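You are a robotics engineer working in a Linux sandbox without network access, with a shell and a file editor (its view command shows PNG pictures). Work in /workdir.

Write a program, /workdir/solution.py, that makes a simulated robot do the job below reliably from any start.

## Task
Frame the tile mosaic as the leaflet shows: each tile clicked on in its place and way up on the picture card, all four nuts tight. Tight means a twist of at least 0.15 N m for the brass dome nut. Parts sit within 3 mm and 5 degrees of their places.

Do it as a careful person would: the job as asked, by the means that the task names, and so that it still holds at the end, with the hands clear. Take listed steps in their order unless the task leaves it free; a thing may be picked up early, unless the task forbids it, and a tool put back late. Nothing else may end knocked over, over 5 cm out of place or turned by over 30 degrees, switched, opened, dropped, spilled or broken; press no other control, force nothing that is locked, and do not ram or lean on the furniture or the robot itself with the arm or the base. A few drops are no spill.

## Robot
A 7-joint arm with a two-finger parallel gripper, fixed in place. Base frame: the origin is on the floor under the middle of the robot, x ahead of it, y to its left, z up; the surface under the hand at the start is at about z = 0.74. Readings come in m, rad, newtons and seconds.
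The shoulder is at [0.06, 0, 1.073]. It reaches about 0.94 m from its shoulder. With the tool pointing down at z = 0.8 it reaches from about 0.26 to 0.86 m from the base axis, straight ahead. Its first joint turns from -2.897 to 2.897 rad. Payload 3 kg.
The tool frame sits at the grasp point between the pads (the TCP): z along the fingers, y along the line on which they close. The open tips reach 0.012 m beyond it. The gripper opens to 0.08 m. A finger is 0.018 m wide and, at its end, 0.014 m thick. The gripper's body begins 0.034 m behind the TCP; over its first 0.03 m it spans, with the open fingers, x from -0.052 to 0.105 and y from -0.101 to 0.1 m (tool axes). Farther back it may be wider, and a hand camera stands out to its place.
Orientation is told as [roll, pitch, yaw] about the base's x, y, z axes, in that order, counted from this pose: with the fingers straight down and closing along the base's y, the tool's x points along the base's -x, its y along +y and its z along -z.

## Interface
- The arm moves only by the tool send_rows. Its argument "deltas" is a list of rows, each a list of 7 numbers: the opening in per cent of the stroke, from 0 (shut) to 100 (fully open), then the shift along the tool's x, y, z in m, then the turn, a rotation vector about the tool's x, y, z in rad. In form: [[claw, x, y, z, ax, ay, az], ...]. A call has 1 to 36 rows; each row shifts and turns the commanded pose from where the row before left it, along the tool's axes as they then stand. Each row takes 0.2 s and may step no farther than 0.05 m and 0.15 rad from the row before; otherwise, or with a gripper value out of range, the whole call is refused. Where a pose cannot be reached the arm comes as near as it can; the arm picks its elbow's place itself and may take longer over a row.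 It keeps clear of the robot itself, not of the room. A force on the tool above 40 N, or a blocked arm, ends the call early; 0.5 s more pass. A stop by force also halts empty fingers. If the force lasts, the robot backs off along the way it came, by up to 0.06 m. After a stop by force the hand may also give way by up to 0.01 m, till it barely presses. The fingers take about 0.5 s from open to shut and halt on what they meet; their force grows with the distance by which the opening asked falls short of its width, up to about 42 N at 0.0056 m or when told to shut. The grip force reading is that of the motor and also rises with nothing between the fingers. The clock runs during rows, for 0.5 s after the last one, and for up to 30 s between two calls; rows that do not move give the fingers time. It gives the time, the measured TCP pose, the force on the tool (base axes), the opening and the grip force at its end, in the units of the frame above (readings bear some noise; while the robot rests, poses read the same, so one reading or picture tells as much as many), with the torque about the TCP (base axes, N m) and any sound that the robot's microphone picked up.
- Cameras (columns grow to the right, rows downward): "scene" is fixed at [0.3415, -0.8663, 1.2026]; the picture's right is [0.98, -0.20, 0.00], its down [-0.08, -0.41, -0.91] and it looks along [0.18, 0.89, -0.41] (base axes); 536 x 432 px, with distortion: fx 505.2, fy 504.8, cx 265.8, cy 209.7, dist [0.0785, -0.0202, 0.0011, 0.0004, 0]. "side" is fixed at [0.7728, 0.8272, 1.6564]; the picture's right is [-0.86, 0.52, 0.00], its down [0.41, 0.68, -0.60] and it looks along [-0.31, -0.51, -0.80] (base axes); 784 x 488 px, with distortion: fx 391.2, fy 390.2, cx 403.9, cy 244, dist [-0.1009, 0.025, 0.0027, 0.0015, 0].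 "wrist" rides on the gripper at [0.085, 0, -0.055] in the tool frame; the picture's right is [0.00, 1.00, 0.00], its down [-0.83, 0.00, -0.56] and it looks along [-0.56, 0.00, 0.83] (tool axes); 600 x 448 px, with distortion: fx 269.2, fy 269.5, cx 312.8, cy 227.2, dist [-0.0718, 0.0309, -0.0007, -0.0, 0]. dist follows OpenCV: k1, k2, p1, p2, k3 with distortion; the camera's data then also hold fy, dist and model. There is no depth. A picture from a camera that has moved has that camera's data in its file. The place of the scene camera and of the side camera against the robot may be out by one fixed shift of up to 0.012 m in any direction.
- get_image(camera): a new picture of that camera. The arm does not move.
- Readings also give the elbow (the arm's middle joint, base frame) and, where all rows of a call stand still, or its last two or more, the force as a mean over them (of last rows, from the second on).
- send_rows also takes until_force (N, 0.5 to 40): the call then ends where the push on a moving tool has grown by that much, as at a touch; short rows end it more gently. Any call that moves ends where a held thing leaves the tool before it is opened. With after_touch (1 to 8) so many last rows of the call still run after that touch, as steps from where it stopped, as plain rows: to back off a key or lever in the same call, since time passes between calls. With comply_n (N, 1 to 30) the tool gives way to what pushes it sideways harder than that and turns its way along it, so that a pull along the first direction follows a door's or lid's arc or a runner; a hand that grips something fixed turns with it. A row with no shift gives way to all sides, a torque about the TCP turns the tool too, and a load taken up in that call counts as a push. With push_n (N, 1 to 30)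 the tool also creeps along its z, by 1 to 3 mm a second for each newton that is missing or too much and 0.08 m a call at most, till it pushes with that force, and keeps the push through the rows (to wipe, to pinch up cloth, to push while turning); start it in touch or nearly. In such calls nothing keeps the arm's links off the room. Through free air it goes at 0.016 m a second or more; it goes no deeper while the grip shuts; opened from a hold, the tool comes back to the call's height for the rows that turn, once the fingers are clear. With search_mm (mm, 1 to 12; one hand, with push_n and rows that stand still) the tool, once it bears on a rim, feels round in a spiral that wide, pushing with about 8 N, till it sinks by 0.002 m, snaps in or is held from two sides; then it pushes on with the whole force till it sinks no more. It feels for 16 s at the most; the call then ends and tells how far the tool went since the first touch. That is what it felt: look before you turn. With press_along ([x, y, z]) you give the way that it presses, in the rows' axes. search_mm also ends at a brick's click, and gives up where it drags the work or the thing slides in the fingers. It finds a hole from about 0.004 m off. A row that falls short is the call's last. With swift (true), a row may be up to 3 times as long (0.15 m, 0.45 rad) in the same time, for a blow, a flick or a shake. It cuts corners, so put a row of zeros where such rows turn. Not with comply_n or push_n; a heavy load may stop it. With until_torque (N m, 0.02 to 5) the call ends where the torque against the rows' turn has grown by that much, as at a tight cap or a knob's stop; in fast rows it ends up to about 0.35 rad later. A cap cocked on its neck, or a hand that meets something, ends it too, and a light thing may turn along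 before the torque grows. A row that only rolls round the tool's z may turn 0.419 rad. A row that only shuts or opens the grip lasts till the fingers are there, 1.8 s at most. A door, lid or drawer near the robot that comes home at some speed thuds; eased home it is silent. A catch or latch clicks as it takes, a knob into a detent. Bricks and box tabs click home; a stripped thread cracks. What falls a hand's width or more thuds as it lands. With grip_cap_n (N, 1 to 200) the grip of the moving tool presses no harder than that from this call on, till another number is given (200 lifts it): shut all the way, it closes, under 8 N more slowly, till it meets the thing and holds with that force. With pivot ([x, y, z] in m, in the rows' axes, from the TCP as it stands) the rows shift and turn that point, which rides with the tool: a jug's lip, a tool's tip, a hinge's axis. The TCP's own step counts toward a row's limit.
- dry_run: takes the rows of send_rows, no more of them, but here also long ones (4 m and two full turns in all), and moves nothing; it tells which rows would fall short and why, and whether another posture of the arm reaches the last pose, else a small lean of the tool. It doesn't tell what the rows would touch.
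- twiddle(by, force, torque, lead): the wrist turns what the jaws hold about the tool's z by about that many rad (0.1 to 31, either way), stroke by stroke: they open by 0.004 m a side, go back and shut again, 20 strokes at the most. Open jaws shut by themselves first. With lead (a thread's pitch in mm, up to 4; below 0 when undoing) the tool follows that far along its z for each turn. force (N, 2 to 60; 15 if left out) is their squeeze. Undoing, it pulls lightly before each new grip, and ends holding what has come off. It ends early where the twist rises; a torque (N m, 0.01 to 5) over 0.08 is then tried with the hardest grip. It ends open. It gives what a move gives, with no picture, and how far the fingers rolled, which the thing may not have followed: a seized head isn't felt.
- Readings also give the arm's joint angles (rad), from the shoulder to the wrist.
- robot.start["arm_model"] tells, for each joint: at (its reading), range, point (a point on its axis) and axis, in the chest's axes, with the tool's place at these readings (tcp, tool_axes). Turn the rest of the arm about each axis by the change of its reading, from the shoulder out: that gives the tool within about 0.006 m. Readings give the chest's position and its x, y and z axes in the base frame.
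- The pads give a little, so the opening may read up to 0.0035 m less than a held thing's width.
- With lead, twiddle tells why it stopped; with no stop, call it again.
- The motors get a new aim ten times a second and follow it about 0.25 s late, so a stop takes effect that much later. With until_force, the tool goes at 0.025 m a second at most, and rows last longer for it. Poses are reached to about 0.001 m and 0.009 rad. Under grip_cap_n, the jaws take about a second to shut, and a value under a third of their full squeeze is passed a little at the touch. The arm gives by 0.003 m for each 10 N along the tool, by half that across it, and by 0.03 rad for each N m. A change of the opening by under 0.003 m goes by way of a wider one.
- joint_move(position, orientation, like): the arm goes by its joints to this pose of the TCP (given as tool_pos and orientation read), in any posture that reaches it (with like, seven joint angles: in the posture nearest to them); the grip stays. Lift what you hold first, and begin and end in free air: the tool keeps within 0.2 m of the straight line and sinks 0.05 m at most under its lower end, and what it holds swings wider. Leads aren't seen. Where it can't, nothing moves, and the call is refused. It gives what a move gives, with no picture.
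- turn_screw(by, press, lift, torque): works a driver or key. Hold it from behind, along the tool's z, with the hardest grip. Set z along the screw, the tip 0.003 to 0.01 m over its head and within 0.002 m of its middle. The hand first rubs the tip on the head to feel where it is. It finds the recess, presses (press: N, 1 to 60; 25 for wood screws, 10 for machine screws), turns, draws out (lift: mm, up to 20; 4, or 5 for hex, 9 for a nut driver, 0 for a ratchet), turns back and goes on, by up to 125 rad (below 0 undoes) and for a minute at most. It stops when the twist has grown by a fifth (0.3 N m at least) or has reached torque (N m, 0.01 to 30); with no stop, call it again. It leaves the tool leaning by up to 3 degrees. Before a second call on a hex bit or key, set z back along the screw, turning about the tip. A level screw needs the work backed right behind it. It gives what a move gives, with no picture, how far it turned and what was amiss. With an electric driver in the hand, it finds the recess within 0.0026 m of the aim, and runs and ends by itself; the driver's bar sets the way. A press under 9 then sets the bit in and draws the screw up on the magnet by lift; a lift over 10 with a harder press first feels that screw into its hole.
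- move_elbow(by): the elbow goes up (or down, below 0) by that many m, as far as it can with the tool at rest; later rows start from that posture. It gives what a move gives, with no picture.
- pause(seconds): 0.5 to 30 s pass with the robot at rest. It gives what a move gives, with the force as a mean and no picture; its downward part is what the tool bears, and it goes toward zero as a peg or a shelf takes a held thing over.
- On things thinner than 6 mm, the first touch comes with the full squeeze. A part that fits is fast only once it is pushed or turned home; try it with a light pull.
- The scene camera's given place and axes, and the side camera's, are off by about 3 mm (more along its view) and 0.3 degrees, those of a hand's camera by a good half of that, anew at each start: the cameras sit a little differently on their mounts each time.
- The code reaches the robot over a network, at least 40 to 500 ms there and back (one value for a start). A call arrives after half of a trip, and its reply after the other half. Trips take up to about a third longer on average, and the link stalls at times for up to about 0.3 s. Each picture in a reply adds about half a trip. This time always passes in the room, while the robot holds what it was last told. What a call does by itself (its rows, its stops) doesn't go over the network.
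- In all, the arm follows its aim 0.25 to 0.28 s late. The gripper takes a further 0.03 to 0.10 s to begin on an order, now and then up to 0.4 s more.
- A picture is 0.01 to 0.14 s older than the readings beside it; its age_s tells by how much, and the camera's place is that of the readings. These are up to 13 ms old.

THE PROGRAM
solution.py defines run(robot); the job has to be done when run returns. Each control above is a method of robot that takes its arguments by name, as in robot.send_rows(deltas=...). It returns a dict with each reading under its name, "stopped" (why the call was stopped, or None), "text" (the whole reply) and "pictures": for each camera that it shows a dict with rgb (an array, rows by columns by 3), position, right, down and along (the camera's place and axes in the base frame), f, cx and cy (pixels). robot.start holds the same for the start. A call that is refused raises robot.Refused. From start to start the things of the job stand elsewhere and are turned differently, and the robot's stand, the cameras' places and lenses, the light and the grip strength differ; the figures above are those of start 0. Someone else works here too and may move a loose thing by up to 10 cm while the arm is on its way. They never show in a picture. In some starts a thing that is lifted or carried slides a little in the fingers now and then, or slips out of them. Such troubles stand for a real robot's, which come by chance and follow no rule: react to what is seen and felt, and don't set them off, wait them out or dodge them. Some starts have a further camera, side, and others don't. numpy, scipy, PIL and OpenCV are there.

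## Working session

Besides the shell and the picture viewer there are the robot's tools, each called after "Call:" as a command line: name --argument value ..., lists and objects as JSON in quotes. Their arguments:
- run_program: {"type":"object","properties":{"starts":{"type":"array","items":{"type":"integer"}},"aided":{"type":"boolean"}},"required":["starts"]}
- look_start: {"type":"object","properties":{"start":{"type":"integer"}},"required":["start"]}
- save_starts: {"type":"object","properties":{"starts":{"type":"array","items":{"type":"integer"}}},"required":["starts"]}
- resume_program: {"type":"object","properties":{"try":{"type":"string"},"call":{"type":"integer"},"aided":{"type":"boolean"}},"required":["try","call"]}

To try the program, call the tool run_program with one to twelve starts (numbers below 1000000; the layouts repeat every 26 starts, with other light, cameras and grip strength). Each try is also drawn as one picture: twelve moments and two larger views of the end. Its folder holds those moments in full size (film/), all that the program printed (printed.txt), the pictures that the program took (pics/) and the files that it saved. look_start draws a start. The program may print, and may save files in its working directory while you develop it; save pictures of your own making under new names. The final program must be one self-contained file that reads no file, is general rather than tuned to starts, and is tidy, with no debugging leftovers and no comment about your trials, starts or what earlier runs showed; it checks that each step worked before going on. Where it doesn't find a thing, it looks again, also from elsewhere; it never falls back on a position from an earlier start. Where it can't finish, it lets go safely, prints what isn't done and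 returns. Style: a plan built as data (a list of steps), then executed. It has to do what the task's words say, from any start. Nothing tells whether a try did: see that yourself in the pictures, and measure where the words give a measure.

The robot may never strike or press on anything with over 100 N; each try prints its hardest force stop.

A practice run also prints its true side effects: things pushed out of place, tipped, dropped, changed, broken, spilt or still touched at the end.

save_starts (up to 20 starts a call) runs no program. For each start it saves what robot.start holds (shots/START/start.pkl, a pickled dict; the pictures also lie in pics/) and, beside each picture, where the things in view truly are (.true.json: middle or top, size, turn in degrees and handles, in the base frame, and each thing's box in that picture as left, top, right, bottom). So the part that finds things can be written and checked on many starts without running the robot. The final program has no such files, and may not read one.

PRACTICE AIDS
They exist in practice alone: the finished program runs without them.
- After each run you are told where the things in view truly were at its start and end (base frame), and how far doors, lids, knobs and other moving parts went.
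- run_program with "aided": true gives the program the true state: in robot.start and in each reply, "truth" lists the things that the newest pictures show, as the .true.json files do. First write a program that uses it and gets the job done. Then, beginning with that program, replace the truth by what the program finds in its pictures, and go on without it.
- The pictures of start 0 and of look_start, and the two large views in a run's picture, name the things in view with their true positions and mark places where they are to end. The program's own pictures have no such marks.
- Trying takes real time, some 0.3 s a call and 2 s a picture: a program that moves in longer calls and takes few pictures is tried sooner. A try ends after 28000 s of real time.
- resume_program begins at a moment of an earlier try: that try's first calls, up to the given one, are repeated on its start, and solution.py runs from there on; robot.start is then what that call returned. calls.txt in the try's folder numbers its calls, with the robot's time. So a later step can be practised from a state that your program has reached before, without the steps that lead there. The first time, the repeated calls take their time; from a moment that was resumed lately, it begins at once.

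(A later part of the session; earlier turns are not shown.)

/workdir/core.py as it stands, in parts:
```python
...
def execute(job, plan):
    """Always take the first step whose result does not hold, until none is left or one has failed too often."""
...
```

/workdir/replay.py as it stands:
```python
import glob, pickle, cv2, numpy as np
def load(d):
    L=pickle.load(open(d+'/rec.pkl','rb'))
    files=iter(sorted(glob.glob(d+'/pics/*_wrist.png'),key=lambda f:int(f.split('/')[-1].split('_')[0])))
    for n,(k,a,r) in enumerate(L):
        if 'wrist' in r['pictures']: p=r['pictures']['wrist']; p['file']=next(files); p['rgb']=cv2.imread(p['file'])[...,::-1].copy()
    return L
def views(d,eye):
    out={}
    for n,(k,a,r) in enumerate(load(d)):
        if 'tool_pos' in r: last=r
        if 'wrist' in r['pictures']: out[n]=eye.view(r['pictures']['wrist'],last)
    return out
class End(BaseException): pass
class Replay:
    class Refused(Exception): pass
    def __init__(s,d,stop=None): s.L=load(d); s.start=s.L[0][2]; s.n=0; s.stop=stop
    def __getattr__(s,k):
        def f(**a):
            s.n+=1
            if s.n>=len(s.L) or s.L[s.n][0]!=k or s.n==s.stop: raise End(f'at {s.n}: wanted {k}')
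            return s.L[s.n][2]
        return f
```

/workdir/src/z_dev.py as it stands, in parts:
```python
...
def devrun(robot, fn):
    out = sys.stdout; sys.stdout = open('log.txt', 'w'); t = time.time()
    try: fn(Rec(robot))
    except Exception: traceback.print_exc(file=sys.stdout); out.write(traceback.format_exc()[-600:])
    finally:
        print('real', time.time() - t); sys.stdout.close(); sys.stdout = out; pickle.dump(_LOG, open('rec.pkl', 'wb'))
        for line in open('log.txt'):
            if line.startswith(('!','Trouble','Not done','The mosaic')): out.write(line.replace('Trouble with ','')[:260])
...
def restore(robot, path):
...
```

```bash
cd /workdir; cat src/d_arm.py; cat src/z_dev.py; cat mk.sh rs.sh lg.sh sm.sh pic.py
```

```text
# ---------------------------------------------------------------- the arm

class Trouble(Exception):
    """Something went wrong that a fresh attempt may mend."""


def hand_pose(position, yaw, lean=0.0, bank=0.0):
    """A pose of the tool. At yaw 0 the camera is on the side of -x; a lean swings the fingers toward its side."""
    return pose(position, Rotation.from_euler("xyz", (bank, lean, yaw)).as_matrix() @ TOOL_DOWN)


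def hand_angles(tool):
    """Yaw, lean and bank of a pose of the tool."""
    return Rotation.from_matrix(tool[:3, :3] @ TOOL_DOWN).as_euler("xyz")[::-1].copy()


def bearing(point):
    return np.arctan2(point[1] - SHOULDER[1], point[0] - SHOULDER[0])


def unwound(roll):
    middle = np.mean(ROLL_RANGE)
    return middle + wrap(roll - middle)


def roll_of(tool):
    return unwound(hand_angles(tool)[0] - bearing(tool[:3, 3]))


def stretch(tool):
    """The distance from the shoulder to the wrist."""
    x, y, z = apply(inverse(tool), SHOULDER) + (0, 0, WRIST_BACK)
    return np.hypot(z, np.hypot(x, y) - WRIST_ASIDE)


def reach_left(tool):
    """How much of the arm's length the pose leaves to spare; below 0 also where the wrist cannot turn that far."""
    x, y, _ = apply(inverse(tool), SHOULDER)
    outward = tool[:2, 2] @ unit(tool[:2, 3] - SHOULDER[:2])
    if outward > 0.68 or not ROLL_RANGE[0] + 0.15 < unwound(np.arctan2(y, x)) < ROLL_RANGE[1] - 0.15:
        return -1.0
    return min(ARM_LENGTH - stretch(tool), stretch(tool) - ARM_FOLDED)


def in_reach(tool, spare=0.007):
    return reach_left(tool) > spare


def route(start, goal, step=0.04):
    """Poses along the straight line to the goal, bent to stay within reach; the wrist rolls the way its range allows."""
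    first, last = (np.r_[end[:3, 3], roll_of(end), hand_angles(end)[1:]] for end in (start, goal))
    count = max(np.linalg.norm(last[:3] - first[:3]) / step, np.linalg.norm(last[3:] - first[3:]) / 0.12)
    states = np.linspace(first, last, int(count) + 2)
    out = states[:, :2] - SHOULDER[:2]
    ranges = np.linalg.norm(out, axis=1, keepdims=True)
    states[:, :2] = SHOULDER[:2] + unit(out) * np.maximum(ranges, min(0.38, ranges[0, 0], ranges[-1, 0]))
    poses = [hand_pose(state[:3], state[3] + bearing(state), *state[4:]) for state in states[1:]]
    longest = max(ARM_LENGTH - 0.015, stretch(start), stretch(goal))
    return [pose((*(-1.1 * max(stretch(tool) - longest, 0) * way), 0)) @ tool for tool, way in zip(poses, unit(out[1:]))]


class Arm:
    """Motions of the hand. Each is planned from the pose last read, which takes up what the joints' friction left."""

    def __init__(self, robot):
        self.robot = robot
        self.reading = robot.start
        self.claw = 100.0
        self.load = None    # the opening at which the jaws hold a part
        self.clicks = 0     # tiles heard to click on, less those heard to spring off

    @property
    def tool(self):
        return hand_pose(self.reading["tool_pos"], *self.reading["orientation"][::-1])

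    @property
    def width(self):
        return self.reading["width"]

    def listen(self, reply):
        heard = str(reply.get("heard"))
        self.clicks += heard.count("snap") - heard.count("pop")
        return reply

    def call(self, control, **arguments):
        """Run one of the robot's controls; returns why it stopped early, if it did."""
        try:
            self.reading = self.listen(getattr(self.robot, control)(**arguments))
        except self.robot.Refused as refusal:
            raise Trouble(f"the robot refused a move ({refusal})") from None
        if self.load and abs(self.width - self.load) > 0.004:
            self.load = None
            raise Trouble("the part has slipped from the jaws")
        return self.reading["stopped"]

    def still(self, count):
        return [[self.claw, 0, 0, 0, 0, 0, 0]] * count

    def follow(self, poses, rest=0, **options):
        """Pass through the poses, then rest for some rows; returns why it stopped early, if it did."""
        rows = []
        for here, there in zip([self.tool, *poses], poses):
            change = inverse(here) @ there
            count = int(max(np.linalg.norm(change[:3, 3]) / 0.048, np.linalg.norm(turn_of(change)) / 0.145)) + 1
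            shift, turn = change[:3, 3] / count, turn_of(change) / count
            rows += [[self.claw, *(shift @ pose(turn=k * turn)[:3, :3]).tolist(), *turn.tolist()] for k in range(count)]
        rows += self.still(rest)
        for first in range(0, len(rows), 36):
            stopped = self.call("send_rows", deltas=rows[first:first + 36], **options)
            if stopped:
                return stopped
        return None

    def move(self, *goals, rest=2, step=0.04):
        """Go through free air to one goal after the other."""
        poses = []
        for start, goal in zip([self.tool, *goals], goals):
            poses += poses[-1:] + route(start, goal, step)
        stopped = self.follow(poses, rest)
        miss = inverse(self.tool) @ goals[-1]
        if stopped or np.linalg.norm(miss[:3, 3]) > 0.012 or np.linalg.norm(turn_of(miss)) > 0.06:
            raise Trouble(f"the arm fell short ({stopped or 'out of reach'})")

    def unwind(self):
        """Near its own axis the shoulder may swing round; if it has, go high up and take the plain posture again."""
        if abs(self.reading["joint angles"][2]) < 1.6:
            return
        angle, roll = bearing(self.tool[:3, 3]), np.clip(roll_of(self.tool), -1.0, 2.5)
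        high = hand_pose(SHOULDER + (0.48 * np.cos(angle), 0.48 * np.sin(angle), 0.06), angle + roll)
        self.follow(route(self.tool, raised(self.tool, 0.05)) + route(raised(self.tool, 0.05), high))
        self.call("joint_move", position=high[:3, 3].tolist(), orientation=hand_angles(high)[::-1].tolist(),
                  like=[float(angle), 0.0, 0.0, 1.8, 0.0, 1.3, float(-roll)])

    def settle(self, goal, within=0.0005):
        """Go to a pose nearby and correct the hand's place until it is there."""
        for _ in range(4):
            if (apart(self.tool, goal) < within and abs(self.tool[2, 3] - goal[2, 3]) < 0.0015
                    and abs(wrap(yaw_of(self.tool) - yaw_of(goal))) < 10 * within):
                return
            self.move(goal, step=0.02)

    def sink(self, depth, step, force):
        """Go straight down until the push grows by the force; tells whether it met something."""
        return bool(self.follow(route(self.tool, raised(self.tool, -depth), step), until_force=force))

    def rise(self, height, step=0.01):
        self.move(raised(self.tool, height), rest=0, step=step)

    def roll(self, angle, step, **options):
        """Turn about the tool's axis, following the thread; returns why it stopped early, if it did."""
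        count = int(abs(angle) / step) + 1
        row = [self.claw, 0, 0, float(THREAD_PITCH * angle / (2 * np.pi * count)), 0, 0, float(angle / count)]
        return self.call("send_rows", deltas=[row] * count, **options)

    def set_jaws(self, opening, **options):
        self.claw = float(np.clip(100 * opening / STROKE, 0, 100))
        if self.call("send_rows", deltas=self.still(1), **options):
            self.call("send_rows", deltas=self.still(1))

    def grip(self, force):
        self.set_jaws(0, grip_cap_n=force)

    def picture(self):
        return self.listen(self.robot.get_image(camera="wrist"))["pictures"]["wrist"]




# ================= dev hooks
import gzip, sys, pickle, time, traceback
np.set_printoptions(precision=4, suppress=True, linewidth=220)
_LOG = []
def _short(k, a):
    d = dict(a)
    if 'deltas' in d:
        r = np.array(d.pop('deltas')); d['n'] = len(r); d['claw'] = round(r[-1, 0] * .8, 1); d['sum'] = np.round(r[:, 1:4].sum(0) * 1e3, 1)
    return k[:4] + ' ' + ' '.join(f'{x}={y}' for x, y in d.items())
class Rec:
    def __init__(s, robot):
        s.r = robot; s.start = robot.start; s.Refused = robot.Refused; s.n = 0
        _LOG.append(('start', {}, s.strip(robot.start)))
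    def strip(s, r):
        r = dict(r); r['pictures'] = {k: {a: b for a, b in v.items() if a != 'rgb'} for k, v in r.get('pictures', {}).items()}; return r
    def __getattr__(s, k):
        def f(**a):
            l = getattr(s.r, k)(**a); s.n += 1
            _LOG.append((k, a, s.strip(l)))
            if 'tool_pos' in l:
                ex = {k: v for k, v in l.items() if k not in ['stopped', 'text', 't', 'tool_pos', 'orientation', 'force', 'moment', 'width', 'grip_force', 'joint angles', 'elbow', "joints allow a turn about the tool's z of", 'chest position', 'chest axes', 'pictures', 'truth', 'arm_model', 'stops so far', 'mean force'] and not k.startswith('stopped')}
                print(f'  [{s.n}]', _short(k, a), '| t', l['t'], l['tool_pos'], l['orientation'], 'F', l.get('mean force', l['force']), 'M', l['moment'], 'w', l['width'], (l['stopped'] or '')[:90], ex or '')
            else:
                print(f'  [{s.n}]', k)
                for t in l.get('truth', []):
                    if t.get('tilt', 0) > 4: print('  TILT', t['name'], t['centre'], t['yaw'], t['tilt'])
            return l
        return f
def devrun(robot, fn):
    out = sys.stdout; sys.stdout = open('log.txt', 'w'); t = time.time()
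    try: fn(Rec(robot))
    except Exception: traceback.print_exc(file=sys.stdout); out.write(traceback.format_exc()[-600:])
    finally:
        print('real', time.time() - t); sys.stdout.close(); sys.stdout = out; pickle.dump(_LOG, open('rec.pkl', 'wb'))
        for line in open('log.txt'):
            if line.startswith(('!','Trouble','Not done','The mosaic')): out.write(line.replace('Trouble with ','')[:260])
_attempt = attempt
def snapshot(job, what):
    b = job.bench; plain = lambda p: (p.kind.name, p.pose, p.cell)
    pickle.dump(dict(what=what, eye=vars(job.eye), clicks=job.arm.clicks, claw=job.arm.claw, done=[st.what for st in job.done], stray=plain(job.held.moved(job.arm.tool)) if job.held else job.stray and plain(job.stray), matcher=job.bench.matcher.cells,
                     bench={k: v for k, v in vars(b).items() if isinstance(v, np.ndarray)}, loose=[plain(p) for p in b.loose],
                     fitted={k.name: plain(p) for k, p in b.fitted.items()}), gzip.open(f'state_{job.arm.robot.n}.pkz', 'wb'))
def attempt(job, step):
    print('STEP', step.what, job.arm.robot.n)
    if job.bench and job.bench.matcher and not job.arm.load: snapshot(job, step.what)
    return _attempt(job, step)
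_init = TileMatcher.__init__
def _keep(s, cells): _init(s, cells); s.cells = cells
TileMatcher.__init__ = _keep
def restore(robot, path):
    s = pickle.load(gzip.open(path)); job = Job(robot); plan = build_plan(); vars(job.eye).update(s['eye'])
    kinds = {k.name: k for k in KINDS}; places = {st.place.name: st.place for st in plan if st.place}
    b = job.bench = Bench(s['bench']['frame']); vars(b).update(s['bench']); b.matcher = TileMatcher(s['matcher'])
    b.loose = [Part(kinds[k], p, 1, c) for k, p, c in s['loose']]
    b.fitted = {places[n]: Part(kinds[k], p, 1, c) for n, (k, p, c) in s['fitted'].items()}
    job.done = set(plan[:[st.what for st in plan].index(s['what'])]); job.arm.clicks = s['clicks']; job.arm.claw = s['claw']
    if s.get('stray'): k, p, c = s['stray']; job.stray = Part(kinds[k], p, 1, c); b.loose = [q for q in b.loose if np.abs(q.pose - p).max() > 1e-9]
    return job, plan
_run = run
def run(robot): devrun(robot, _run)
#!/bin/bash
# builds solution.py (with dev hooks and #DEV lines unless "final")
cd /workdir; cat src/[a-y]_*.py > core.py; grep -v '#DEV$' core.py > final.py
if [ "$1" == final ]; then cp final.py solution.py; else cat core.py src/z_dev.py $1 > solution.py; fi
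#!/bin/bash
# rs.sh run call "stop step" : build a solution that resumes from a state
[ -f runs/$1/state_$2.pkz ] || { echo NO STATE; ls runs/$1/*.pkz; exit 1; }
cat > ex25.py <<F
def fn(robot):
    job,plan=restore(robot,'/workdir/runs/$1/state_$2.pkz'); names=[s.what for s in plan]
    execute(job,plan[:names.index('$3') if '$3' in names else None])
def run(robot): devrun(robot,fn)
F
./mk.sh ex25.py
#!/bin/bash
# lg.sh run from to : compact log between calls
awk -v a=$2 -v b=$3 '/^  \[/{n=substr($1,2)+0} n>=a&&n<=b' runs/$1/log.txt | grep -v 'get_image' | sed 's/stopped in row/STOP/; s/the force on the tool changed by as much as was asked.*/force/; s/; the commanded.*//; s/^  //; s/send //; s/, / /g' | cut -c1-${4:-230}
#!/bin/bash
# sm.sh run : summary of a run's log
grep -E "^(STEP|!|Trouble|Not done|The mosaic|grasp|stray|release|press|Traceback|[A-Za-z]*Error)|heard.*(pop|thud)" runs/$1/log.txt | sed -E 's/^  (\[[0-9]+\]).*(\{.*)/\1 \2/; s/^grasp .* (True|False) (None|\[.*\]) ([0-9.]+) \[.*\] (\[.*\]) [0-9.]+$/  g \1 \2 \3 \4/; s/ +/ /g' | awk '/^STEP/{s=$0;next} /^ g True None 0\.[0-4]/{next} /^release 0.0 /{next} {if(s){print s;s=""} print}' | cut -c1-${2:-120}
import sys,cv2,numpy as np
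from replay import load
# pic.py run:call[:x0,y0,x1,y1] ... -> v/a.png
ims=[];C={}
for a in sys.argv[1:]:
    f=a.split(':'); L=C.setdefault(f[0],None) or load('runs/'+f[0]); C[f[0]]=L; n=int(f[1])
    while 'wrist' not in L[n][2]['pictures']: n+=1
    im=L[n][2]['pictures']['wrist']['rgb'][...,::-1].copy()
    if len(f)>2: x0,y0,x1,y1=map(int,f[2].split(',')); im=cv2.resize(im[y0:y1,x0:x1],(600,448),interpolation=cv2.INTER_CUBIC)
    cv2.putText(im,f'{f[0][-7:]}:{n}',(5,15),0,.5,(0,255,255)); ims.append(im)
if len(ims)%2 and len(ims)>1: ims.append(ims[0]*0)
cv2.imwrite('v/a.png',np.vstack([np.hstack(ims[i:i+2]) for i in range(0,len(ims),2)]))
```

```bash
cd /workdir; ./lg.sh 045_start235 225 345 200 | head -170
```

```text
[225] n=1 claw=31.4 sum=[0. 0. 0.] | t 448.6 [0.4393 0.0996 0.7866] [-0.005 0.005 1.573] F [0.15 -0.09 -0.03] M [-0.01 0.0 -0.01] w 0.0314  
[226] n=12 claw=31.4 sum=[  0.4  -0.4 -75. ] | t 451.7 [0.4381 0.1004 0.8618] [-0.005 0.005 1.573] F [-0.27 0.01 -0.04] M [-0.02 0.01 -0.08] w 0.0314  
confirm the bottom rail 0.91 [-0.0897 -0.3944 -0.0323] [ 0.3982 -2.5346 -1.7406]
STEP lay the left rail 227
grasp the left rail True None 0.73 [0.5775 0.34   0.7607] [-3.0795  0.      0.    ] 0.039999999999999994
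[228] n=11 claw=80.0 sum=[-263.2 -132.6   -1.3] | t 455.9 [0.5553 0.3707 0.8393] [0.003 0.201 1.635] F [0.3 0.59 0.09] M [0.0 -0.03 0.0] w 0.08  
[230] n=17 claw=80.0 sum=[33.   5.7  7.3] | t 460.2 [0.578 0.3388 0.8365] [-0.004 0.002 -3.084] F [0.15 0.24 -0.02] M [-0.01 0.01 -0.01] w 0.08  
close 0.86 [-0.043  -0.4578  0.    ]
[232] n=5 claw=40.0 sum=[-0.6 -0.6 51.8] | t 462.2 [0.5773 0.3395 0.7843] [-0.004 0.0 -3.082] F [0.26 -0.17 -0.12] M [0.0 -0.01 0.0] w 0.0401  
[233] until_force=6 n=8 claw=40.0 sum=[-0.   0.1 23.6] | t 464.5 [0.578 0.3395 0.7612] [-0.004 0.0 -3.082] F [0.0 0.5 -0.3] M [0.02 -0.02 -0.01] w 0.0401  
[234] grip_cap_n=24 n=1 claw=0.0 sum=[0. 0. 0.] | t 465.9 [0.5775 0.3397 0.7612] [0.002 -0.005 -3.081] F [-0.29 0.0 -0.08] M [0.03 0.02 -0.03] w 0.0214  
[235] grip_cap_n=200 n=1 claw=0.0 sum=[0. 0. 0.] | t 467.3 [0.5775 0.3398 0.7612] [0.002 -0.005 -3.081] F [0.0 -0.2 0.02] M [0.0 0.02 -0.02] w 0.0212  
[236] n=6 claw=0.0 sum=[ -0.3   0.1 -62. ] | t 469.4 [0.5772 0.3396 0.8231] [0.002 -0.007 -3.081] F [0.7 0.3 -0.5] M [0.01 0.0 0.0] w 0.0212  
[237] n=5 claw=0.0 sum=[-34.6  54.6   0.2] | t 471.1 [0.5454 0.2835 0.8226] [0.0 0.003 -3.14] F [-0.27 -0.42 -0.77] M [0.0 -0.04 0.05] w 0.0212  
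held short rail [0.1745 0.1797 0.7665] [ 0.0468 -1.8018  3.0294] 0.88 0.88
board [ 0.7457 -0.4538 -0.    ] 0.4320104942572288
[239] n=4 claw=0.0 sum=[-0.9 -0.4 26.6] | t 472.8 [0.5447 0.284 0.7966] [-0.002 -0.009 -3.14] F [0.08 -0.08 -0.75] M [-0.01 -0.05 -0.03] w 0.0212  
[240] until_force=6 n=22 claw=0.0 sum=[ 0.2  0.1 25.6] | t 478.1 [0.5443 0.284 0.7734] [-0.002 -0.007 -3.14] F [-0.7 -0.2 0.8] M [0.04 -0.08 -0.03] w 0.0212 STOP 22: force
left align [-0.2853  0.1347 -0.6037]
release 0.010562021058263704 0.0192
[241] n=4 claw=0.0 sum=[ -0.1  -0.  -13.6] | t 479.6 [0.545 0.2829 0.7871] [-0.002 -0.009 -3.14] F [-0.1 0.4 -0.1] M [-0.01 -0.01 -0.01] w 0.0212  
[242] n=1 claw=31.2 sum=[0. 0. 0.] | t 480.6 [0.545 0.283 0.7871] [-0.002 -0.009 -3.14] F [0.06 0.15 -0.01] M [0.01 0.04 0.02] w 0.0312  
[243] n=12 claw=31.2 sum=[ -0.7  -0.1 -75. ] | t 483.7 [0.5441 0.2842 0.862] [-0.002 -0.009 -3.14] F [-0.21 0.01 0.05] M [-0.04 -0.05 -0.03] w 0.0312  
confirm the left rail 0.8 [ 0.1171 -1.0165  1.0261] [ 0.673  -5.5403 -2.7618]
STEP lay the right rail 244
grasp the right rail True None 0.53 [ 0.5215 -0.1485  0.7607] [3.1246 0.     0.    ] 0.039999999999999994
[245] n=36 claw=80.0 sum=[191.5  27.9  26.7] | t 492.6 [0.5278 -0.0203 0.8479] [-0.005 0.124 0.056] F [-0.7 0.4 -0.9] M [-0.03 0.02 0.01] w 0.0798  
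[246] n=25 claw=80.0 sum=[ -89.5 -110.6   -8.1] | t 498.3 [0.5206 -0.1798 0.8403] [0.002 0.199 -1.588] F [0.03 0.13 0.03] M [0.03 -0.01 0.01] w 0.0798  
[248] n=36 claw=80.0 sum=[-6.3  9.3  4.5] | t 506.5 [0.5216 -0.1503 0.8358] [-0.002 0.017 2.766] F [-0.5 -0.9 -0.8] M [0.01 0.0 0.0] w 0.0798  
[249] n=6 claw=80.0 sum=[-0.5 -2.3  0.3] | t 508.4 [0.5213 -0.1486 0.8354] [0.0 -0.002 3.126] F [0.09 0.12 -0.1] M [0.01 0.0 0.0] w 0.0798  
close 0.86 [0.211 0.594 0.   ]
[251] n=5 claw=40.0 sum=[ 0.5 -0.7 50.7] | t 510.8 [0.5219 -0.1477 0.7839] [0.0 -0.002 3.126] F [-0.01 -0.22 -0.17] M [-0.01 0.0 -0.03] w 0.0399  
[252] until_force=6 n=8 claw=40.0 sum=[ 0.  -0.  23.2] | t 513.0 [0.5217 -0.1479 0.7611] [0.0 -0.002 3.126] F [0.7 0.0 0.7] M [-0.02 0.01 0.02] w 0.0399  
[253] grip_cap_n=24 n=1 claw=0.0 sum=[0. 0. 0.] | t 514.5 [0.5217 -0.1481 0.7613] [0.0 -0.002 3.126] F [-0.13 0.08 0.11] M [0.01 0.0 0.03] w 0.0212  
[254] grip_cap_n=200 n=1 claw=0.0 sum=[0. 0. 0.] | t 516.0 [0.5217 -0.1481 0.7613] [0.0 -0.002 3.126] F [0.03 0.0 -0.02] M [0.03 -0.03 -0.02] w 0.0212  
[255] n=6 claw=0.0 sum=[ -0.1  -0.  -62. ] | t 517.9 [0.5215 -0.1471 0.8233] [0.0 -0.002 3.126] F [0.7 0.3 -0.3] M [0.0 -0.02 -0.01] w 0.0212  
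[256] n=5 claw=0.0 sum=[  2.2 -61.7  -0. ] | t 519.6 [0.5253 -0.0855 0.8229] [0.0 -0.002 3.142] F [-0.13 0.4 -0.37] M [-0.01 -0.03 0.01] w 0.0212  
held short rail [0.1759 0.202  0.5658] [ 0.0424 -5.5755  1.608 ] 0.81 0.81
board [ 0.8232 -0.0734 -0.    ] 2.148834703500379
[258] n=4 claw=0.0 sum=[-0.9 -0.3 27. ] | t 521.4 [0.5237 -0.0855 0.7957] [0.002 0.009 3.142] F [0.6 0.04 -0.84] M [0.0 0.02 0.0] w 0.0212  
[259] n=3 claw=0.0 sum=[ 0.7 -0.3 -0.2] | t 522.7 [0.5249 -0.0854 0.7962] [-0.005 0.004 3.141] F [0.01 0.19 -0.69] M [0.01 -0.01 -0.05] w 0.0212  
[260] n=3 claw=0.0 sum=[-0.5 -0.2  0.3] | t 524.0 [0.5248 -0.0854 0.7958] [0.002 0.002 3.14] F [-0.25 -0.22 -0.57] M [0.03 0.0 0.03] w 0.0212  
[261] until_force=6 n=21 claw=0.0 sum=[-0.  -0.  24.9] | t 529.1 [0.525 -0.0854 0.7735] [0.002 0.0 3.142] F [0.3 0.8 1.5] M [0.04 0.07 -0.02] w 0.0212 STOP 21: force
left align [ 0.5741 -0.1826 -0.3641]
release 0.0099811163948247 0.019
[262] n=4 claw=0.0 sum=[ -0.   0. -13.] | t 530.6 [0.5245 -0.0853 0.7856] [0.002 0.002 3.14] F [0.4 0.8 -0.8] M [-0.04 0.05 0.0] w 0.0212  
[263] n=1 claw=31.2 sum=[0. 0. 0.] | t 531.8 [0.5246 -0.0854 0.7857] [0.002 0.002 3.14] F [-0.09 -0.02 -0.35] M [-0.02 -0.01 -0.03] w 0.0313  
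[264] n=12 claw=31.2 sum=[  0.1   0.1 -75. ] | t 534.9 [0.5243 -0.0862 0.8608] [0.002 0.002 3.14] F [-0.03 0.1 0.23] M [0.0 -0.01 0.02] w 0.0313  
confirm the right rail 0.91 [ 0.0655 -0.3026  0.1271] [ 0.3765 -2.8811 -1.5945]
STEP put on the bottom left nut 265
grasp the bottom left nut True None 0.01 [0.443  0.4996 0.7547] [-1.9219  0.      0.    ] 0.039999999999999994
[266] n=18 claw=80.0 sum=[ 258.  -488.    30.7] | t 540.5 [0.4414 0.5005 0.8293] [0.0 0.002 -1.92] F [0.06 0.73 -0.27] M [0.0 0.0 0.01] w 0.0797  
close 0.94 [0.0338 0.3018 0.    ]
[268] n=5 claw=40.0 sum=[-0.   1.7 50.6] | t 542.5 [0.443 0.5001 0.7778] [-0.001 0.0 -1.922] F [-0.11 -0.31 0.11] M [0.0 0.01 0.01] w 0.0397  
[269] until_force=6 n=8 claw=40.0 sum=[-0.   0.  23.1] | t 544.7 [0.4432 0.4991 0.7557] [-0.001 0.0 -1.922] F [-0.7 -0.4 0.1] M [-0.01 0.01 0.0] w 0.0397  
[270] grip_cap_n=24 n=1 claw=0.0 sum=[0. 0. 0.] | t 546.2 [0.4433 0.4991 0.7558] [-0.001 0.0 -1.922] F [0.13 0.06 0.14] M [0.0 -0.01 0.02] w 0.021  
[271] n=6 claw=0.0 sum=[ -0.   -0.1 -62. ] | t 548.1 [0.4429 0.4994 0.8178] [-0.002 -0.002 -1.922] F [0.1 -0.5 -0.1] M [-0.01 0.03 0.06] w 0.021  
[272] n=9 claw=0.0 sum=[-192.5   97.4    0.1] | t 550.6 [0.4394 0.2831 0.8183] [0.005 -0.001 -2.271] F [0.07 -0.47 -0.14] M [-0.05 -0.01 -0.04] w 0.021  
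held nut [-0.515   0.1906  0.5568] [0. 0. 0.] 0.91 0.91
board [ 1.1836 -0.2419 -0.    ] 2.3247846441580915
[274] n=3 claw=0.0 sum=[-0.4  0.1 17.9] | t 552.2 [0.4384 0.2824 0.8] [-0.003 0.0 -2.269] F [0.22 -0.01 -0.99] M [-0.03 0.0 0.0] w 0.021  
[275] n=3 claw=0.0 sum=[ 0.8  0.5 -0.4] | t 553.5 [0.4405 0.2829 0.8003] [-0.004 0.0 -2.262] F [0.32 0.24 -0.64] M [-0.01 -0.01 0.03] w 0.021  
[276] n=3 claw=0.0 sum=[-0.9 -0.8 -0.1] | t 554.9 [0.4396 0.2826 0.8003] [0.005 -0.003 -2.269] F [-0.38 0.05 -0.63] M [0.02 0.03 -0.03] w 0.021  
[277] until_force=6 n=8 claw=0.0 sum=[ 0.  -0.   8.9] | t 557.0 [0.4391 0.2826 0.7936] [0.004 -0.003 -2.271] F [-0.6 -0.8 -0.7] M [0.0 0.03 -0.01] w 0.021 STOP 7: force
left align [-0.2035 -0.0919 -0.7572]
release 0.0 0.0034
[278] n=1 claw=31.0 sum=[0. 0. 0.] | t 558.1 [0.4391 0.2826 0.7935] [0.004 -0.003 -2.271] F [-0.17 0.21 -0.08] M [-0.01 0.01 0.03] w 0.0311  
[279] n=12 claw=31.0 sum=[ -0.2   0.3 -75. ] | t 561.2 [0.4388 0.283 0.869] [0.004 -0.003 -2.271] F [0.14 -0.24 0.1] M [-0.01 0.06 0.0] w 0.0311  
confirm the bottom left nut 0.98 [-0.2495  0.005  -0.0256] [ 0.889  -0.272   0.0009]
STEP tighten the bottom left nut 280
[281] n=4 claw=30.0 sum=[ 1.   0.7 37.3] | t 563.2 [0.4408 0.283 0.8313] [0.0 0.002 -2.309] F [0.02 0.13 -0.6] M [-0.02 -0.01 0.01] w 0.0302  
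[282] n=4 claw=30.0 sum=[-0.4 -0.7 20.6] | t 564.7 [0.4395 0.2837 0.8108] [-0.002 0.002 -2.311] F [0.3 -0.23 -0.44] M [0.04 -0.03 0.0] w 0.0302  
[283] until_force=6 n=9 claw=30.0 sum=[-0.   0.  24.1] | t 567.2 [0.4397 0.2838 0.7865] [0.0 0.002 -2.309] F [-0.3 0.0 0.2] M [0.0 -0.03 0.01] w 0.0302  
[284] n=1 claw=30.0 sum=[0. 0. 0.] | t 568.1 [0.4397 0.2836 0.7874] [0.0 0.002 -2.32] F [0.4 -0.8 -0.3] M [0.0 0.04 -0.02] w 0.0302  
[285] grip_cap_n=24 n=1 claw=0.0 sum=[0. 0. 0.] | t 569.4 [0.4397 0.2834 0.7873] [0.0 0.002 -2.32] F [0.13 -0.11 -0.02] M [0.02 0.02 0.0] w 0.0212  
[286] until_torque=0.1 n=18 claw=0.0 sum=[0.  0.  0.8] | t 573.7 [0.4401 0.2834 0.7864] [0.002 0.0 -1.136] F [-0.5 0.4 0.4] M [-0.04 0.03 -0.02] w 0.0211  
[287] n=1 claw=30.0 sum=[0. 0. 0.] | t 574.7 [0.4402 0.2833 0.7864] [0.002 0.0 -1.133] F [-0.36 0.25 0.15] M [0.03 0.0 -0.02] w 0.0302  
[288] n=13 claw=30.0 sum=[ 0.   0.  -0.8] | t 578.0 [0.4396 0.2833 0.7881] [0.0 0.005 -2.307] F [-0.5 -0.3 0.1] M [0.03 0.0 0.04] w 0.0302  
[289] grip_cap_n=24 n=1 claw=0.0 sum=[0. 0. 0.] | t 579.3 [0.44 0.2829 0.7882] [0.0 -0.002 -2.312] F [1.0 -0.81 0.13] M [0.01 -0.02 0.03] w 0.0213  
[290] until_torque=0.1 n=18 claw=0.0 sum=[0.  0.  0.8] | t 584.3 [0.4393 0.283 0.7873] [0.0 0.0 -1.127] F [0.0 -0.1 -2.1] M [-0.01 -0.01 0.02] w 0.0213  
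[291] n=1 claw=30.0 sum=[0. 0. 0.] | t 586.1 [0.4394 0.2828 0.7882] [0.0 0.0 -1.127] F [-0.05 -0.04 -0.77] M [-0.02 0.03 -0.01] w 0.0298  
[292] n=13 claw=30.0 sum=[ 0.   0.  -0.8] | t 589.4 [0.44 0.2835 0.7893] [-0.002 0.004 -2.309] F [1.1 -0.6 -0.3] M [0.04 0.0 0.0] w 0.0298  
[293] n=3 claw=30.0 sum=[-0.3  0.3  2.6] | t 590.7 [0.4401 0.2832 0.7868] [-0.001 -0.003 -2.313] F [-0.19 -0.78 -0.1] M [0.05 0.0 0.02] w 0.0298  
[294] grip_cap_n=24 n=1 claw=0.0 sum=[0. 0. 0.] | t 591.9 [0.44 0.2835 0.7868] [-0.001 -0.003 -2.313] F [-0.15 0.12 -0.04] M [0.0 0.02 0.0] w 0.0213  
[295] until_torque=0.1 n=18 claw=0.0 sum=[0.  0.  0.8] | t 596.2 [0.4393 0.2836 0.7862] [0.002 0.002 -1.14] F [-1.5 3.3 0.3] M [0.02 0.01 0.01] w 0.0211  
[296] n=1 claw=30.0 sum=[0. 0. 0.] | t 597.6 [0.4398 0.2829 0.7868] [0.002 -0.005 -1.133] F [-0.06 0.64 -0.27] M [0.03 0.05 0.01] w 0.0302  
[297] n=13 claw=30.0 sum=[ 0.   0.  -0.8] | t 600.9 [0.4398 0.2838 0.7881] [0.004 -0.002 -2.302] F [1.2 0.2 -0.5] M [0.01 0.02 0.01] w 0.0302  
[298] n=3 claw=30.0 sum=[-0.3  0.6  1.4] | t 602.2 [0.4402 0.2822 0.7863] [-0.005 0.0 -2.321] F [-0.02 0.02 -0.05] M [0.03 0.03 -0.01] w 0.0302  
[299] grip_cap_n=24 n=1 claw=0.0 sum=[0. 0. 0.] | t 603.5 [0.4399 0.2826 0.7863] [-0.005 0.0 -2.319] F [-0.19 0.46 0.09] M [0.0 -0.02 0.01] w 0.0215  
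[300] until_torque=0.1 n=18 claw=0.0 sum=[0.  0.  0.8] | t 606.6 [0.4401 0.284 0.7862] [0.003 -0.007 1.323] F [-0.7 1.7 0.3] M [-0.02 -0.07 0.0] w 0.0215 STOP 11: the torque grew by the amount asked
[301] n=1 claw=30.0 sum=[0. 0. 0.] | t 607.7 [0.4403 0.2838 0.7864] [0.003 -0.007 1.323] F [-0.11 0.42 0.37] M [0.03 -0.01 0.01] w 0.0304  
[302] n=7 claw=30.0 sum=[ 0.   0.  -0.4] | t 609.8 [0.4405 0.2833 0.7869] [-0.003 0.007 -2.304] F [0.2 0.0 -0.3] M [0.0 -0.01 0.0] w 0.0304  
[303] grip_cap_n=24 n=1 claw=0.0 sum=[0. 0. 0.] | t 611.0 [0.4398 0.2839 0.7868] [-0.004 0.007 -2.312] F [-0.35 -0.01 0.1] M [-0.04 0.03 -0.04] w 0.0215  
[304] grip_cap_n=200 n=1 claw=0.0 sum=[0. 0. 0.] | t 612.4 [0.4398 0.2839 0.7868] [-0.004 0.007 -2.312] F [-0.2 0.23 -0.06] M [0.0 -0.05 0.01] w 0.0212  
[305] until_torque=0.2 n=21 claw=0.0 sum=[0.  0.  0.5] | t 617.2 [0.4403 0.2836 0.7864] [0.005 -0.007 0.969] F [-0.6 1.7 0.0] M [-0.03 -0.02 -0.03] w 0.0212  
[306] n=1 claw=30.0 sum=[0. 0. 0.] | t 618.3 [0.4404 0.2835 0.7864] [0.005 -0.007 0.967] F [-0.12 0.2 0.14] M [-0.01 0.0 -0.01] w 0.0301  
[307] n=8 claw=30.0 sum=[ 0.   0.  -0.5] | t 620.6 [0.4401 0.284 0.788] [-0.004 0.004 -2.306] F [0.1 0.5 -0.3] M [-0.01 -0.03 -0.01] w 0.03  
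[308] grip_cap_n=24 n=1 claw=0.0 sum=[0. 0. 0.] | t 621.9 [0.4401 0.2839 0.7879] [-0.005 0.004 -2.313] F [0.02 -0.12 -0.23] M [0.01 -0.02 0.01] w 0.0209  
[309] until_torque=0.1 n=18 claw=0.0 sum=[0.  0.  0.8] | t 626.2 [0.4401 0.2829 0.7871] [0.003 0.005 -1.129] F [1.8 -1.8 0.1] M [-0.04 0.02 -0.03] w 0.0209  
[310] n=1 claw=30.0 sum=[0. 0. 0.] | t 627.2 [0.4398 0.2837 0.7876] [0.003 0.005 -1.129] F [0.62 -0.68 -0.91] M [-0.02 -0.01 0.01] w 0.0299  
[311] n=13 claw=30.0 sum=[ 0.   0.  -0.8] | t 630.5 [0.4405 0.2841 0.7887] [-0.005 0.007 -2.299] F [1.0 -0.3 -0.5] M [-0.03 0.02 0.01] w 0.0299  
[312] n=3 claw=30.0 sum=[-1.   0.3  2. ] | t 631.8 [0.4405 0.2824 0.7868] [-0.005 -0.002 -2.325] F [-0.25 -0.2 -0.18] M [0.03 0.0 0.01] w 0.0299  
[313] n=3 claw=30.0 sum=[ 0.2 -0.8  0.1] | t 633.1 [0.4399 0.2832 0.7869] [0.004 -0.004 -2.316] F [0.17 0.14 0.09] M [0.0 0.03 -0.02] w 0.0299  
[314] grip_cap_n=24 n=1 claw=0.0 sum=[0. 0. 0.] | t 634.4 [0.4399 0.2832 0.7869] [0.004 -0.004 -2.316] F [0.01 -0.24 0.14] M [0.07 0.05 -0.01] w 0.0208  
[315] until_torque=0.1 n=18 claw=0.0 sum=[0.  0.  0.8] | t 638.9 [0.4399 0.2833 0.7862] [0.0 -0.002 -1.106] F [-1.3 0.3 0.1] M [-0.02 -0.03 -0.01] w 0.0208 STOP 18: the torque grew by the amount asked
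[316] n=1 claw=30.0 sum=[0. 0. 0.] | t 640.0 [0.44 0.2833 0.7863] [0.0 -0.002 -1.106] F [-0.26 -0.1 0.34] M [-0.02 0.0 -0.01] w 0.03  
[317] n=13 claw=30.0 sum=[ 0.   0.  -0.8] | t 643.3 [0.4397 0.2834 0.7881] [0.0 0.0 -2.306] F [0.1 -0.9 -0.4] M [-0.02 -0.03 0.01] w 0.03  
[318] grip_cap_n=24 n=1 claw=0.0 sum=[0. 0. 0.] | t 644.6 [0.4397 0.2831 0.788] [-0.002 0.0 -2.311] F [0.1 -0.16 0.05] M [0.05 0.02 -0.02] w 0.0215  
[319] grip_cap_n=200 n=1 claw=0.0 sum=[0. 0. 0.] | t 646.0 [0.4398 0.2831 0.7882] [0.0 0.0 -2.311] F [-0.31 0.24 0.47] M [0.03 0.03 0.03] w 0.0208  
[320] until_torque=0.2 n=21 claw=0.0 sum=[0.  0.  0.5] | t 648.0 [0.4394 0.2835 0.7884] [0.0 0.002 -2.799] F [-0.8 -0.4 1.0] M [0.04 0.0 -0.16] w 0.0206 STOP 5: the torque grew by the amount asked
[321] n=1 claw=30.0 sum=[0. 0. 0.] | t 649.4 [0.4394 0.2834 0.7884] [0.0 0.002 -2.796] F [-0.09 0.25 0.22] M [0.0 -0.01 0.0] w 0.0296  
[322] n=2 claw=30.0 sum=[ 0.   0.  -0.1] | t 650.5 [0.4394 0.2836 0.7886] [0.002 0.004 -2.304] F [-0.4 1.3 0.2] M [-0.01 0.01 -0.03] w 0.0296  
[323] n=3 claw=30.0 sum=[0.1 0.8 1.9] | t 651.8 [0.4403 0.2834 0.7863] [0.0 -0.003 -2.316] F [-0.07 -0.27 0.38] M [-0.01 -0.02 0.0] w 0.0296  
[324] grip_cap_n=24 n=1 claw=0.0 sum=[0. 0. 0.] | t 652.9 [0.4403 0.2833 0.7863] [0.0 -0.003 -2.316] F [-0.39 0.32 -0.07] M [0.0 0.04 0.01] w 0.0203  
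[325] grip_cap_n=200 n=1 claw=0.0 sum=[0. 0. 0.] | t 653.7 [0.4403 0.2833 0.7863] [0.0 -0.003 -2.315] F [-0.09 0.1 0.23] M [-0.03 -0.06 0.04] w 0.0209  
[326] until_torque=0.2 n=21 claw=0.0 sum=[0.  0.  0.5] | t 654.7 [0.4402 0.2833 0.7863] [0.0 -0.002 -2.354] F [-1.3 0.4 2.3] M [0.02 0.0 -0.08] w 0.0209 STOP 2: the torque grew by the amount asked
[327] n=1 claw=30.0 sum=[0. 0. 0.] | t 656.0 [0.4403 0.2833 0.7864] [0.0 -0.002 -2.349] F [0.06 -0.03 -0.14] M [0.05 -0.01 0.03] w 0.0296  
[328] n=1 claw=30.0 sum=[ 0.  0. -0.] | t 657.0 [0.4402 0.2833 0.7863] [0.002 -0.002 -2.313] F [1.2 0.4 -0.1] M [-0.01 0.01 0.03] w 0.0296  
[329] grip_cap_n=24 n=1 claw=0.0 sum=[0. 0. 0.] | t 658.2 [0.4402 0.2832 0.7863] [0.002 -0.002 -2.313] F [0.1 0.1 -0.1] M [0.01 0.0 -0.02] w 0.0208  
[330] grip_cap_n=200 n=1 claw=0.0 sum=[0. 0. 0.] | t 659.6 [0.4402 0.2832 0.7863] [0.002 -0.004 -2.313] F [-0.04 0.04 -0.11] M [-0.01 -0.07 0.04] w 0.0207  
[331] until_torque=0.3 n=11 claw=0.0 sum=[0.  0.  0.2] | t 660.8 [0.4402 0.2834 0.7863] [0.0 -0.002 -2.461] F [0.5 -0.7 0.3] M [-0.01 0.05 -0.11] w 0.0207 STOP 3: the torque grew by the amount asked
[332] n=1 claw=30.0 sum=[0. 0. 0.] | t 662.1 [0.4402 0.2834 0.7863] [0.0 -0.002 -2.459] F [0.08 -0.2 -0.11] M [-0.02 0.0 0.01] w 0.0298  
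[333] n=7 claw=30.0 sum=[ -0.1  -0.  -75. ] | t 664.1 [0.4403 0.2828 0.8608] [0.0 -0.002 -2.459] F [0.17 -0.32 0.2] M [0.01 0.03 0.03] w 0.0298  
confirm the bottom left nut 1.0 [-0.0311  0.418   0.1337] [ 0.4976 -0.3376  0.0117]
STEP put on the top right nut 334
grasp the top right nut True None 0.0 [ 0.3667 -0.4198  0.7547] [2.267 0.    0.   ] 0.039999999999999994
[335] n=21 claw=80.0 sum=[-17.1 640.   31.3] | t 670.2 [0.3683 -0.4185 0.831] [-0.002 0.005 2.272] F [-0.22 -0.63 0.04] M [0.0 0.0 -0.04] w 0.0801  
close 0.98 [0.5779 1.0593 0.    ]
[337] n=5 claw=40.0 sum=[-0.6  1.1 52.3] | t 672.1 [0.3686 -0.4192 0.7785] [-0.002 -0.003 2.273] F [0.11 -0.23 -0.13] M [-0.01 0.0 0.0] w 0.0397  
[338] n=3 claw=40.0 sum=[-1.2  0.8 -0.2] | t 673.4 [0.3671 -0.4188 0.7786] [-0.002 -0.003 2.273] F [-0.03 0.12 0.1] M [-0.05 -0.01 -0.01] w 0.0397  
[339] until_force=6 n=8 claw=40.0 sum=[ 0.1  0.  23.9] | t 675.7 [0.3675 -0.4198 0.7541] [-0.002 -0.003 2.271] F [-0.1 -0.2 0.5] M [-0.02 -0.01 0.01] w 0.0397  
[340] grip_cap_n=24 n=1 claw=0.0 sum=[0. 0. 0.] | t 677.4 [0.3673 -0.4197 0.7538] [0.005 -0.003 2.27] F [-0.1 -0.08 -0.09] M [0.02 0.03 0.03] w 0.0207  
[341] n=6 claw=0.0 sum=[ -0.2   0.3 -62. ] | t 679.2 [0.3667 -0.4193 0.8171] [0.003 -0.003 2.27] F [-0.1 0.1 -0.5] M [-0.01 0.02 0.0] w 0.0207  
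[342] n=14 claw=0.0 sum=[  31.9 -403.3    0.5] | t 682.8 [0.6083 -0.0848 0.814] [-0.002 -0.002 2.96] F [0.29 0.34 -0.24] M [0.01 -0.02 -0.02] w 0.0207  
held nut [-0.6219  0.2089  0.4879] [0. 0. 0.] 0.95 0.95
board [ 0.6008  0.5632 -0.    ] -2.2307284618838343
[344] n=3 claw=0.0 sum=[ 2.7 -0.1 15.7] | t 684.3 [0.6111 -0.0856 0.7983] [0.0 -0.002 2.96] F [0.45 -0.08 -0.73] M [0.0 -0.02 0.04] w 0.0207  
[345] n=3 claw=0.0 sum=[-0.2 -0.5  0. ] | t 685.6 [0.6111 -0.0856 0.7984] [0.0 -0.002 2.96] F [-0.25 0.35 -0.1] M [-0.02 0.01 -0.03] w 0.0207  
```

```bash
cd /workdir; python3 pic.py 045_start235:244 045_start235:280 045_start235:334 045_start235:533; ls runs/045_start235 | head -50; ls runs/045_start235/film
```

```text
calls.txt
film
film.png
log.txt
pics
printed.txt
rec.pkl
solution.py
state_113.pkz
state_12.pkz
state_129.pkz
state_145.pkz
state_164.pkz
state_18.pkz
state_183.pkz
state_188.pkz
state_208.pkz
state_227.pkz
state_23.pkz
state_244.pkz
state_265.pkz
state_280.pkz
state_334.pkz
state_351.pkz
state_408.pkz
state_423.pkz
state_43.pkz
state_517.pkz
state_57.pkz
state_71.pkz
state_84.pkz
state_99.pkz
00_0s.png
01_59s.png
02_114s.png
03_166s.png
04_277s.png
05_385s.png
06_596s.png
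07_822s.png
08_1016s.png
09_1197s.png
10_1483s.png
11_1695s.png
```

View /workdir/v/a.png

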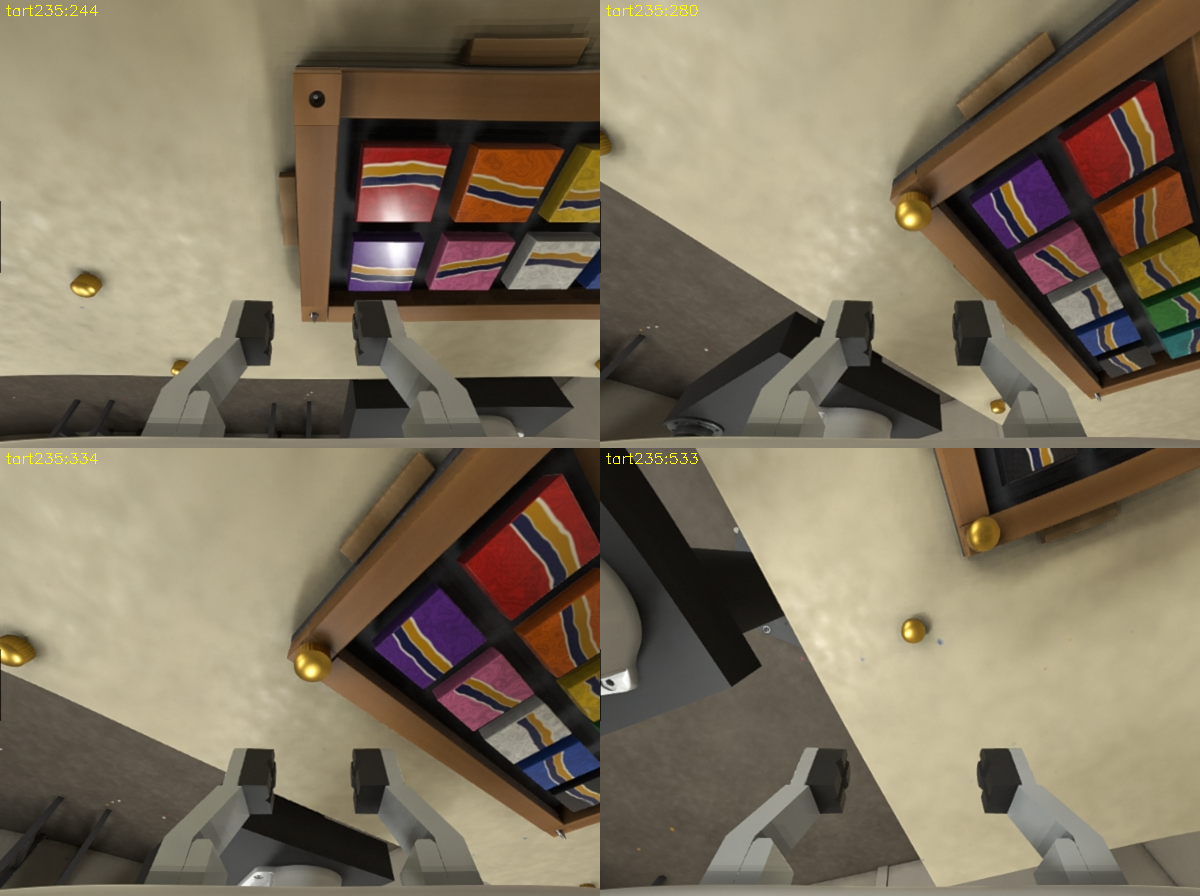

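```bash
cd /workdir; cat ex26.py | head -40; cat > ex29.py <<'F'
def show(robot, tag):
    l = robot.r.get_image(camera='scene')
    for t in l.get('truth', []):
        if 'rail' in t['name']:
            print('  T', tag, t['name'], t['centre'], t['yaw'], t.get('tilt'), t.get('foot_top_z'))
def fn(robot):
    job,plan=restore(robot,'/workdir/runs/045_start235/state_244.pkz'); names=[s.what for s in plan]
    show(robot,'start')
    roll=job.arm.roll
    def r(a,s,**o):
        x=roll(a,s,**o)
        if o: show(robot,'roll')
        return x
    job.arm.roll=r
    execute(job,plan[:names.index('put on the bottom left nut')]); show(robot,'rails')
    execute(job,plan[:names.index('tighten the bottom left nut')]); show(robot,'nut on')
    execute(job,plan[:names.index('put on the top right nut')]); show(robot,'end')
def run(robot): devrun(robot,fn)
F
./mk.sh ex29.py; cat runs/045_start235/calls.txt | sed -n 240,250p | cut -c1-150
```

```text
def true_nut(job, axis):
    r=job.arm.robot.get_image(camera='wrist')
    c=[t for t in r.get('truth',[]) if 'nut' in t['name'] and np.hypot(t['centre'][0]-axis[0],t['centre'][1]-axis[1])<.02]
    return c[0]['yaw'] if c else np.nan
class Rig:
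    def __init__(s, robot):
        s.job,plan=restore(robot,STATE); s.place=next(st.place for st in plan if st.what==STEP); s.arm=s.job.arm
        s.axis=apply(s.job.bench.board @ s.place.seat, (0, 0, TIP + 0.003)); s.low,s.high=widest_stroke(s.job.bench,s.axis)
        s.last=true_nut(s.job,s.axis); s.total=0; s.arm.claw=100*(NUT.size[1] + 0.008)/STROKE
    def yaw(s):
        y=true_nut(s.job,s.axis); s.total+=(s.last-y+120)%360-120; s.last=y; return s.total
    def regrip(s,dz=0,off=0):
        a=s.arm; a.set_jaws(NUT.size[1] + 0.008); a.roll(roll_of(a.tool)-s.high+off,.4); a.settle(raised(hand_pose(s.axis,bearing(s.axis)+s.high-off),dz),within=.001); a.grip(GENTLE_GRIP); a.grip(FULL_GRIP)
240 478.1 s send_rows
241 479.6 s send_rows
242 480.6 s send_rows
243 483.7 s send_rows
244 483.9 s get_image
245 492.6 s send_rows
246 498.3 s send_rows
247 498.5 s get_image
248 506.5 s send_rows
249 508.4 s send_rows
250 508.6 s get_image
```

Call:
resume_program --try "045_start235" --call 244 --aided true

```text
start 235: the program ran to its end; ended at 634 s after 88 calls; force stops 0; side effects: none; picture: runs/046_start235/film.png
truly, at the start (base frame, m): long frame rail middle [0.307, 0.218, 0.75], turned -89.0 degrees; short frame rail middle [0.558, 0.339, 0.75], turned 4.0 degrees; long frame rail middle [0.372, 0.016, 0.75], turned -94.0 degrees; short frame rail middle [0.522, -0.148, 0.75], turned -1.0 degrees; brass dome nut middle [0.291, 0.452, 0.747], turned -59.0 degrees; brass dome nut middle [0.443, 0.5, 0.747], turned -47.0 degrees; brass dome nut middle [0.298, -0.092, 0.747], turned 177.0 degrees; brass dome nut middle [0.367, -0.419, 0.747], turned 121.0 degrees; red poured tile middle [0.66, -0.277, 0.746], turned -136.0 degrees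; orange poured tile middle [0.595, 0.512, 0.746], turned 8.0 degrees; yellow poured tile middle [0.514, -0.414, 0.746], turned -167.0 degrees; green poured tile middle [0.401, 0.361, 0.746], turned -65.0 degrees; teal poured tile middle [0.532, 0.413, 0.746], turned -49.0 degrees; purple poured tile middle [0.326, -0.239, 0.746], turned -106.0 degrees; pink poured tile middle [0.364, 0.511, 0.746], turned -37.0 degrees; white poured tile middle [0.529, -0.318, 0.746], turned 106.0 degrees
truly, at the end (base frame, m): long frame rail middle [0.44, 0.099, 0.762], turned -90.0 degrees; short frame rail middle [0.525, 0.284, 0.762], turned 0.0 degrees; long frame rail middle [0.61, 0.099, 0.762], turned -90.0 degrees; short frame rail middle [0.524, -0.085, 0.762], turned 0.0 degrees; brass dome nut middle [0.291, 0.452, 0.747], turned -59.0 degrees; brass dome nut middle [0.44, 0.284, 0.783], turned 18.0 degrees; brass dome nut middle [0.298, -0.092, 0.747], turned 177.0 degrees; brass dome nut middle [0.367, -0.419, 0.747], turned 121.0 degrees; red poured tile middle [0.558, 0.232, 0.764], turned -90.0 degrees; orange poured tile middle [0.558, 0.166, 0.764], turned -90.0 degrees; yellow poured tile middle [0.558, 0.1, 0.764], turned -91.0 degrees; green poured tile middle [0.558, 0.034, 0.764], turned -90.0 degrees; teal poured tile middle [0.558, -0.032, 0.764], turned -90.0 degrees; purple poured tile middle [0.492, 0.232, 0.764], turned -90.0 degrees; pink poured tile middle [0.492, 0.166, 0.764], turned -91.0 degrees; white poured tile middle [0.492, 0.1, 0.764], turned -90.0 degrees
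The mosaic is framed.
The mosaic is framed.
The mosaic is framed.
```

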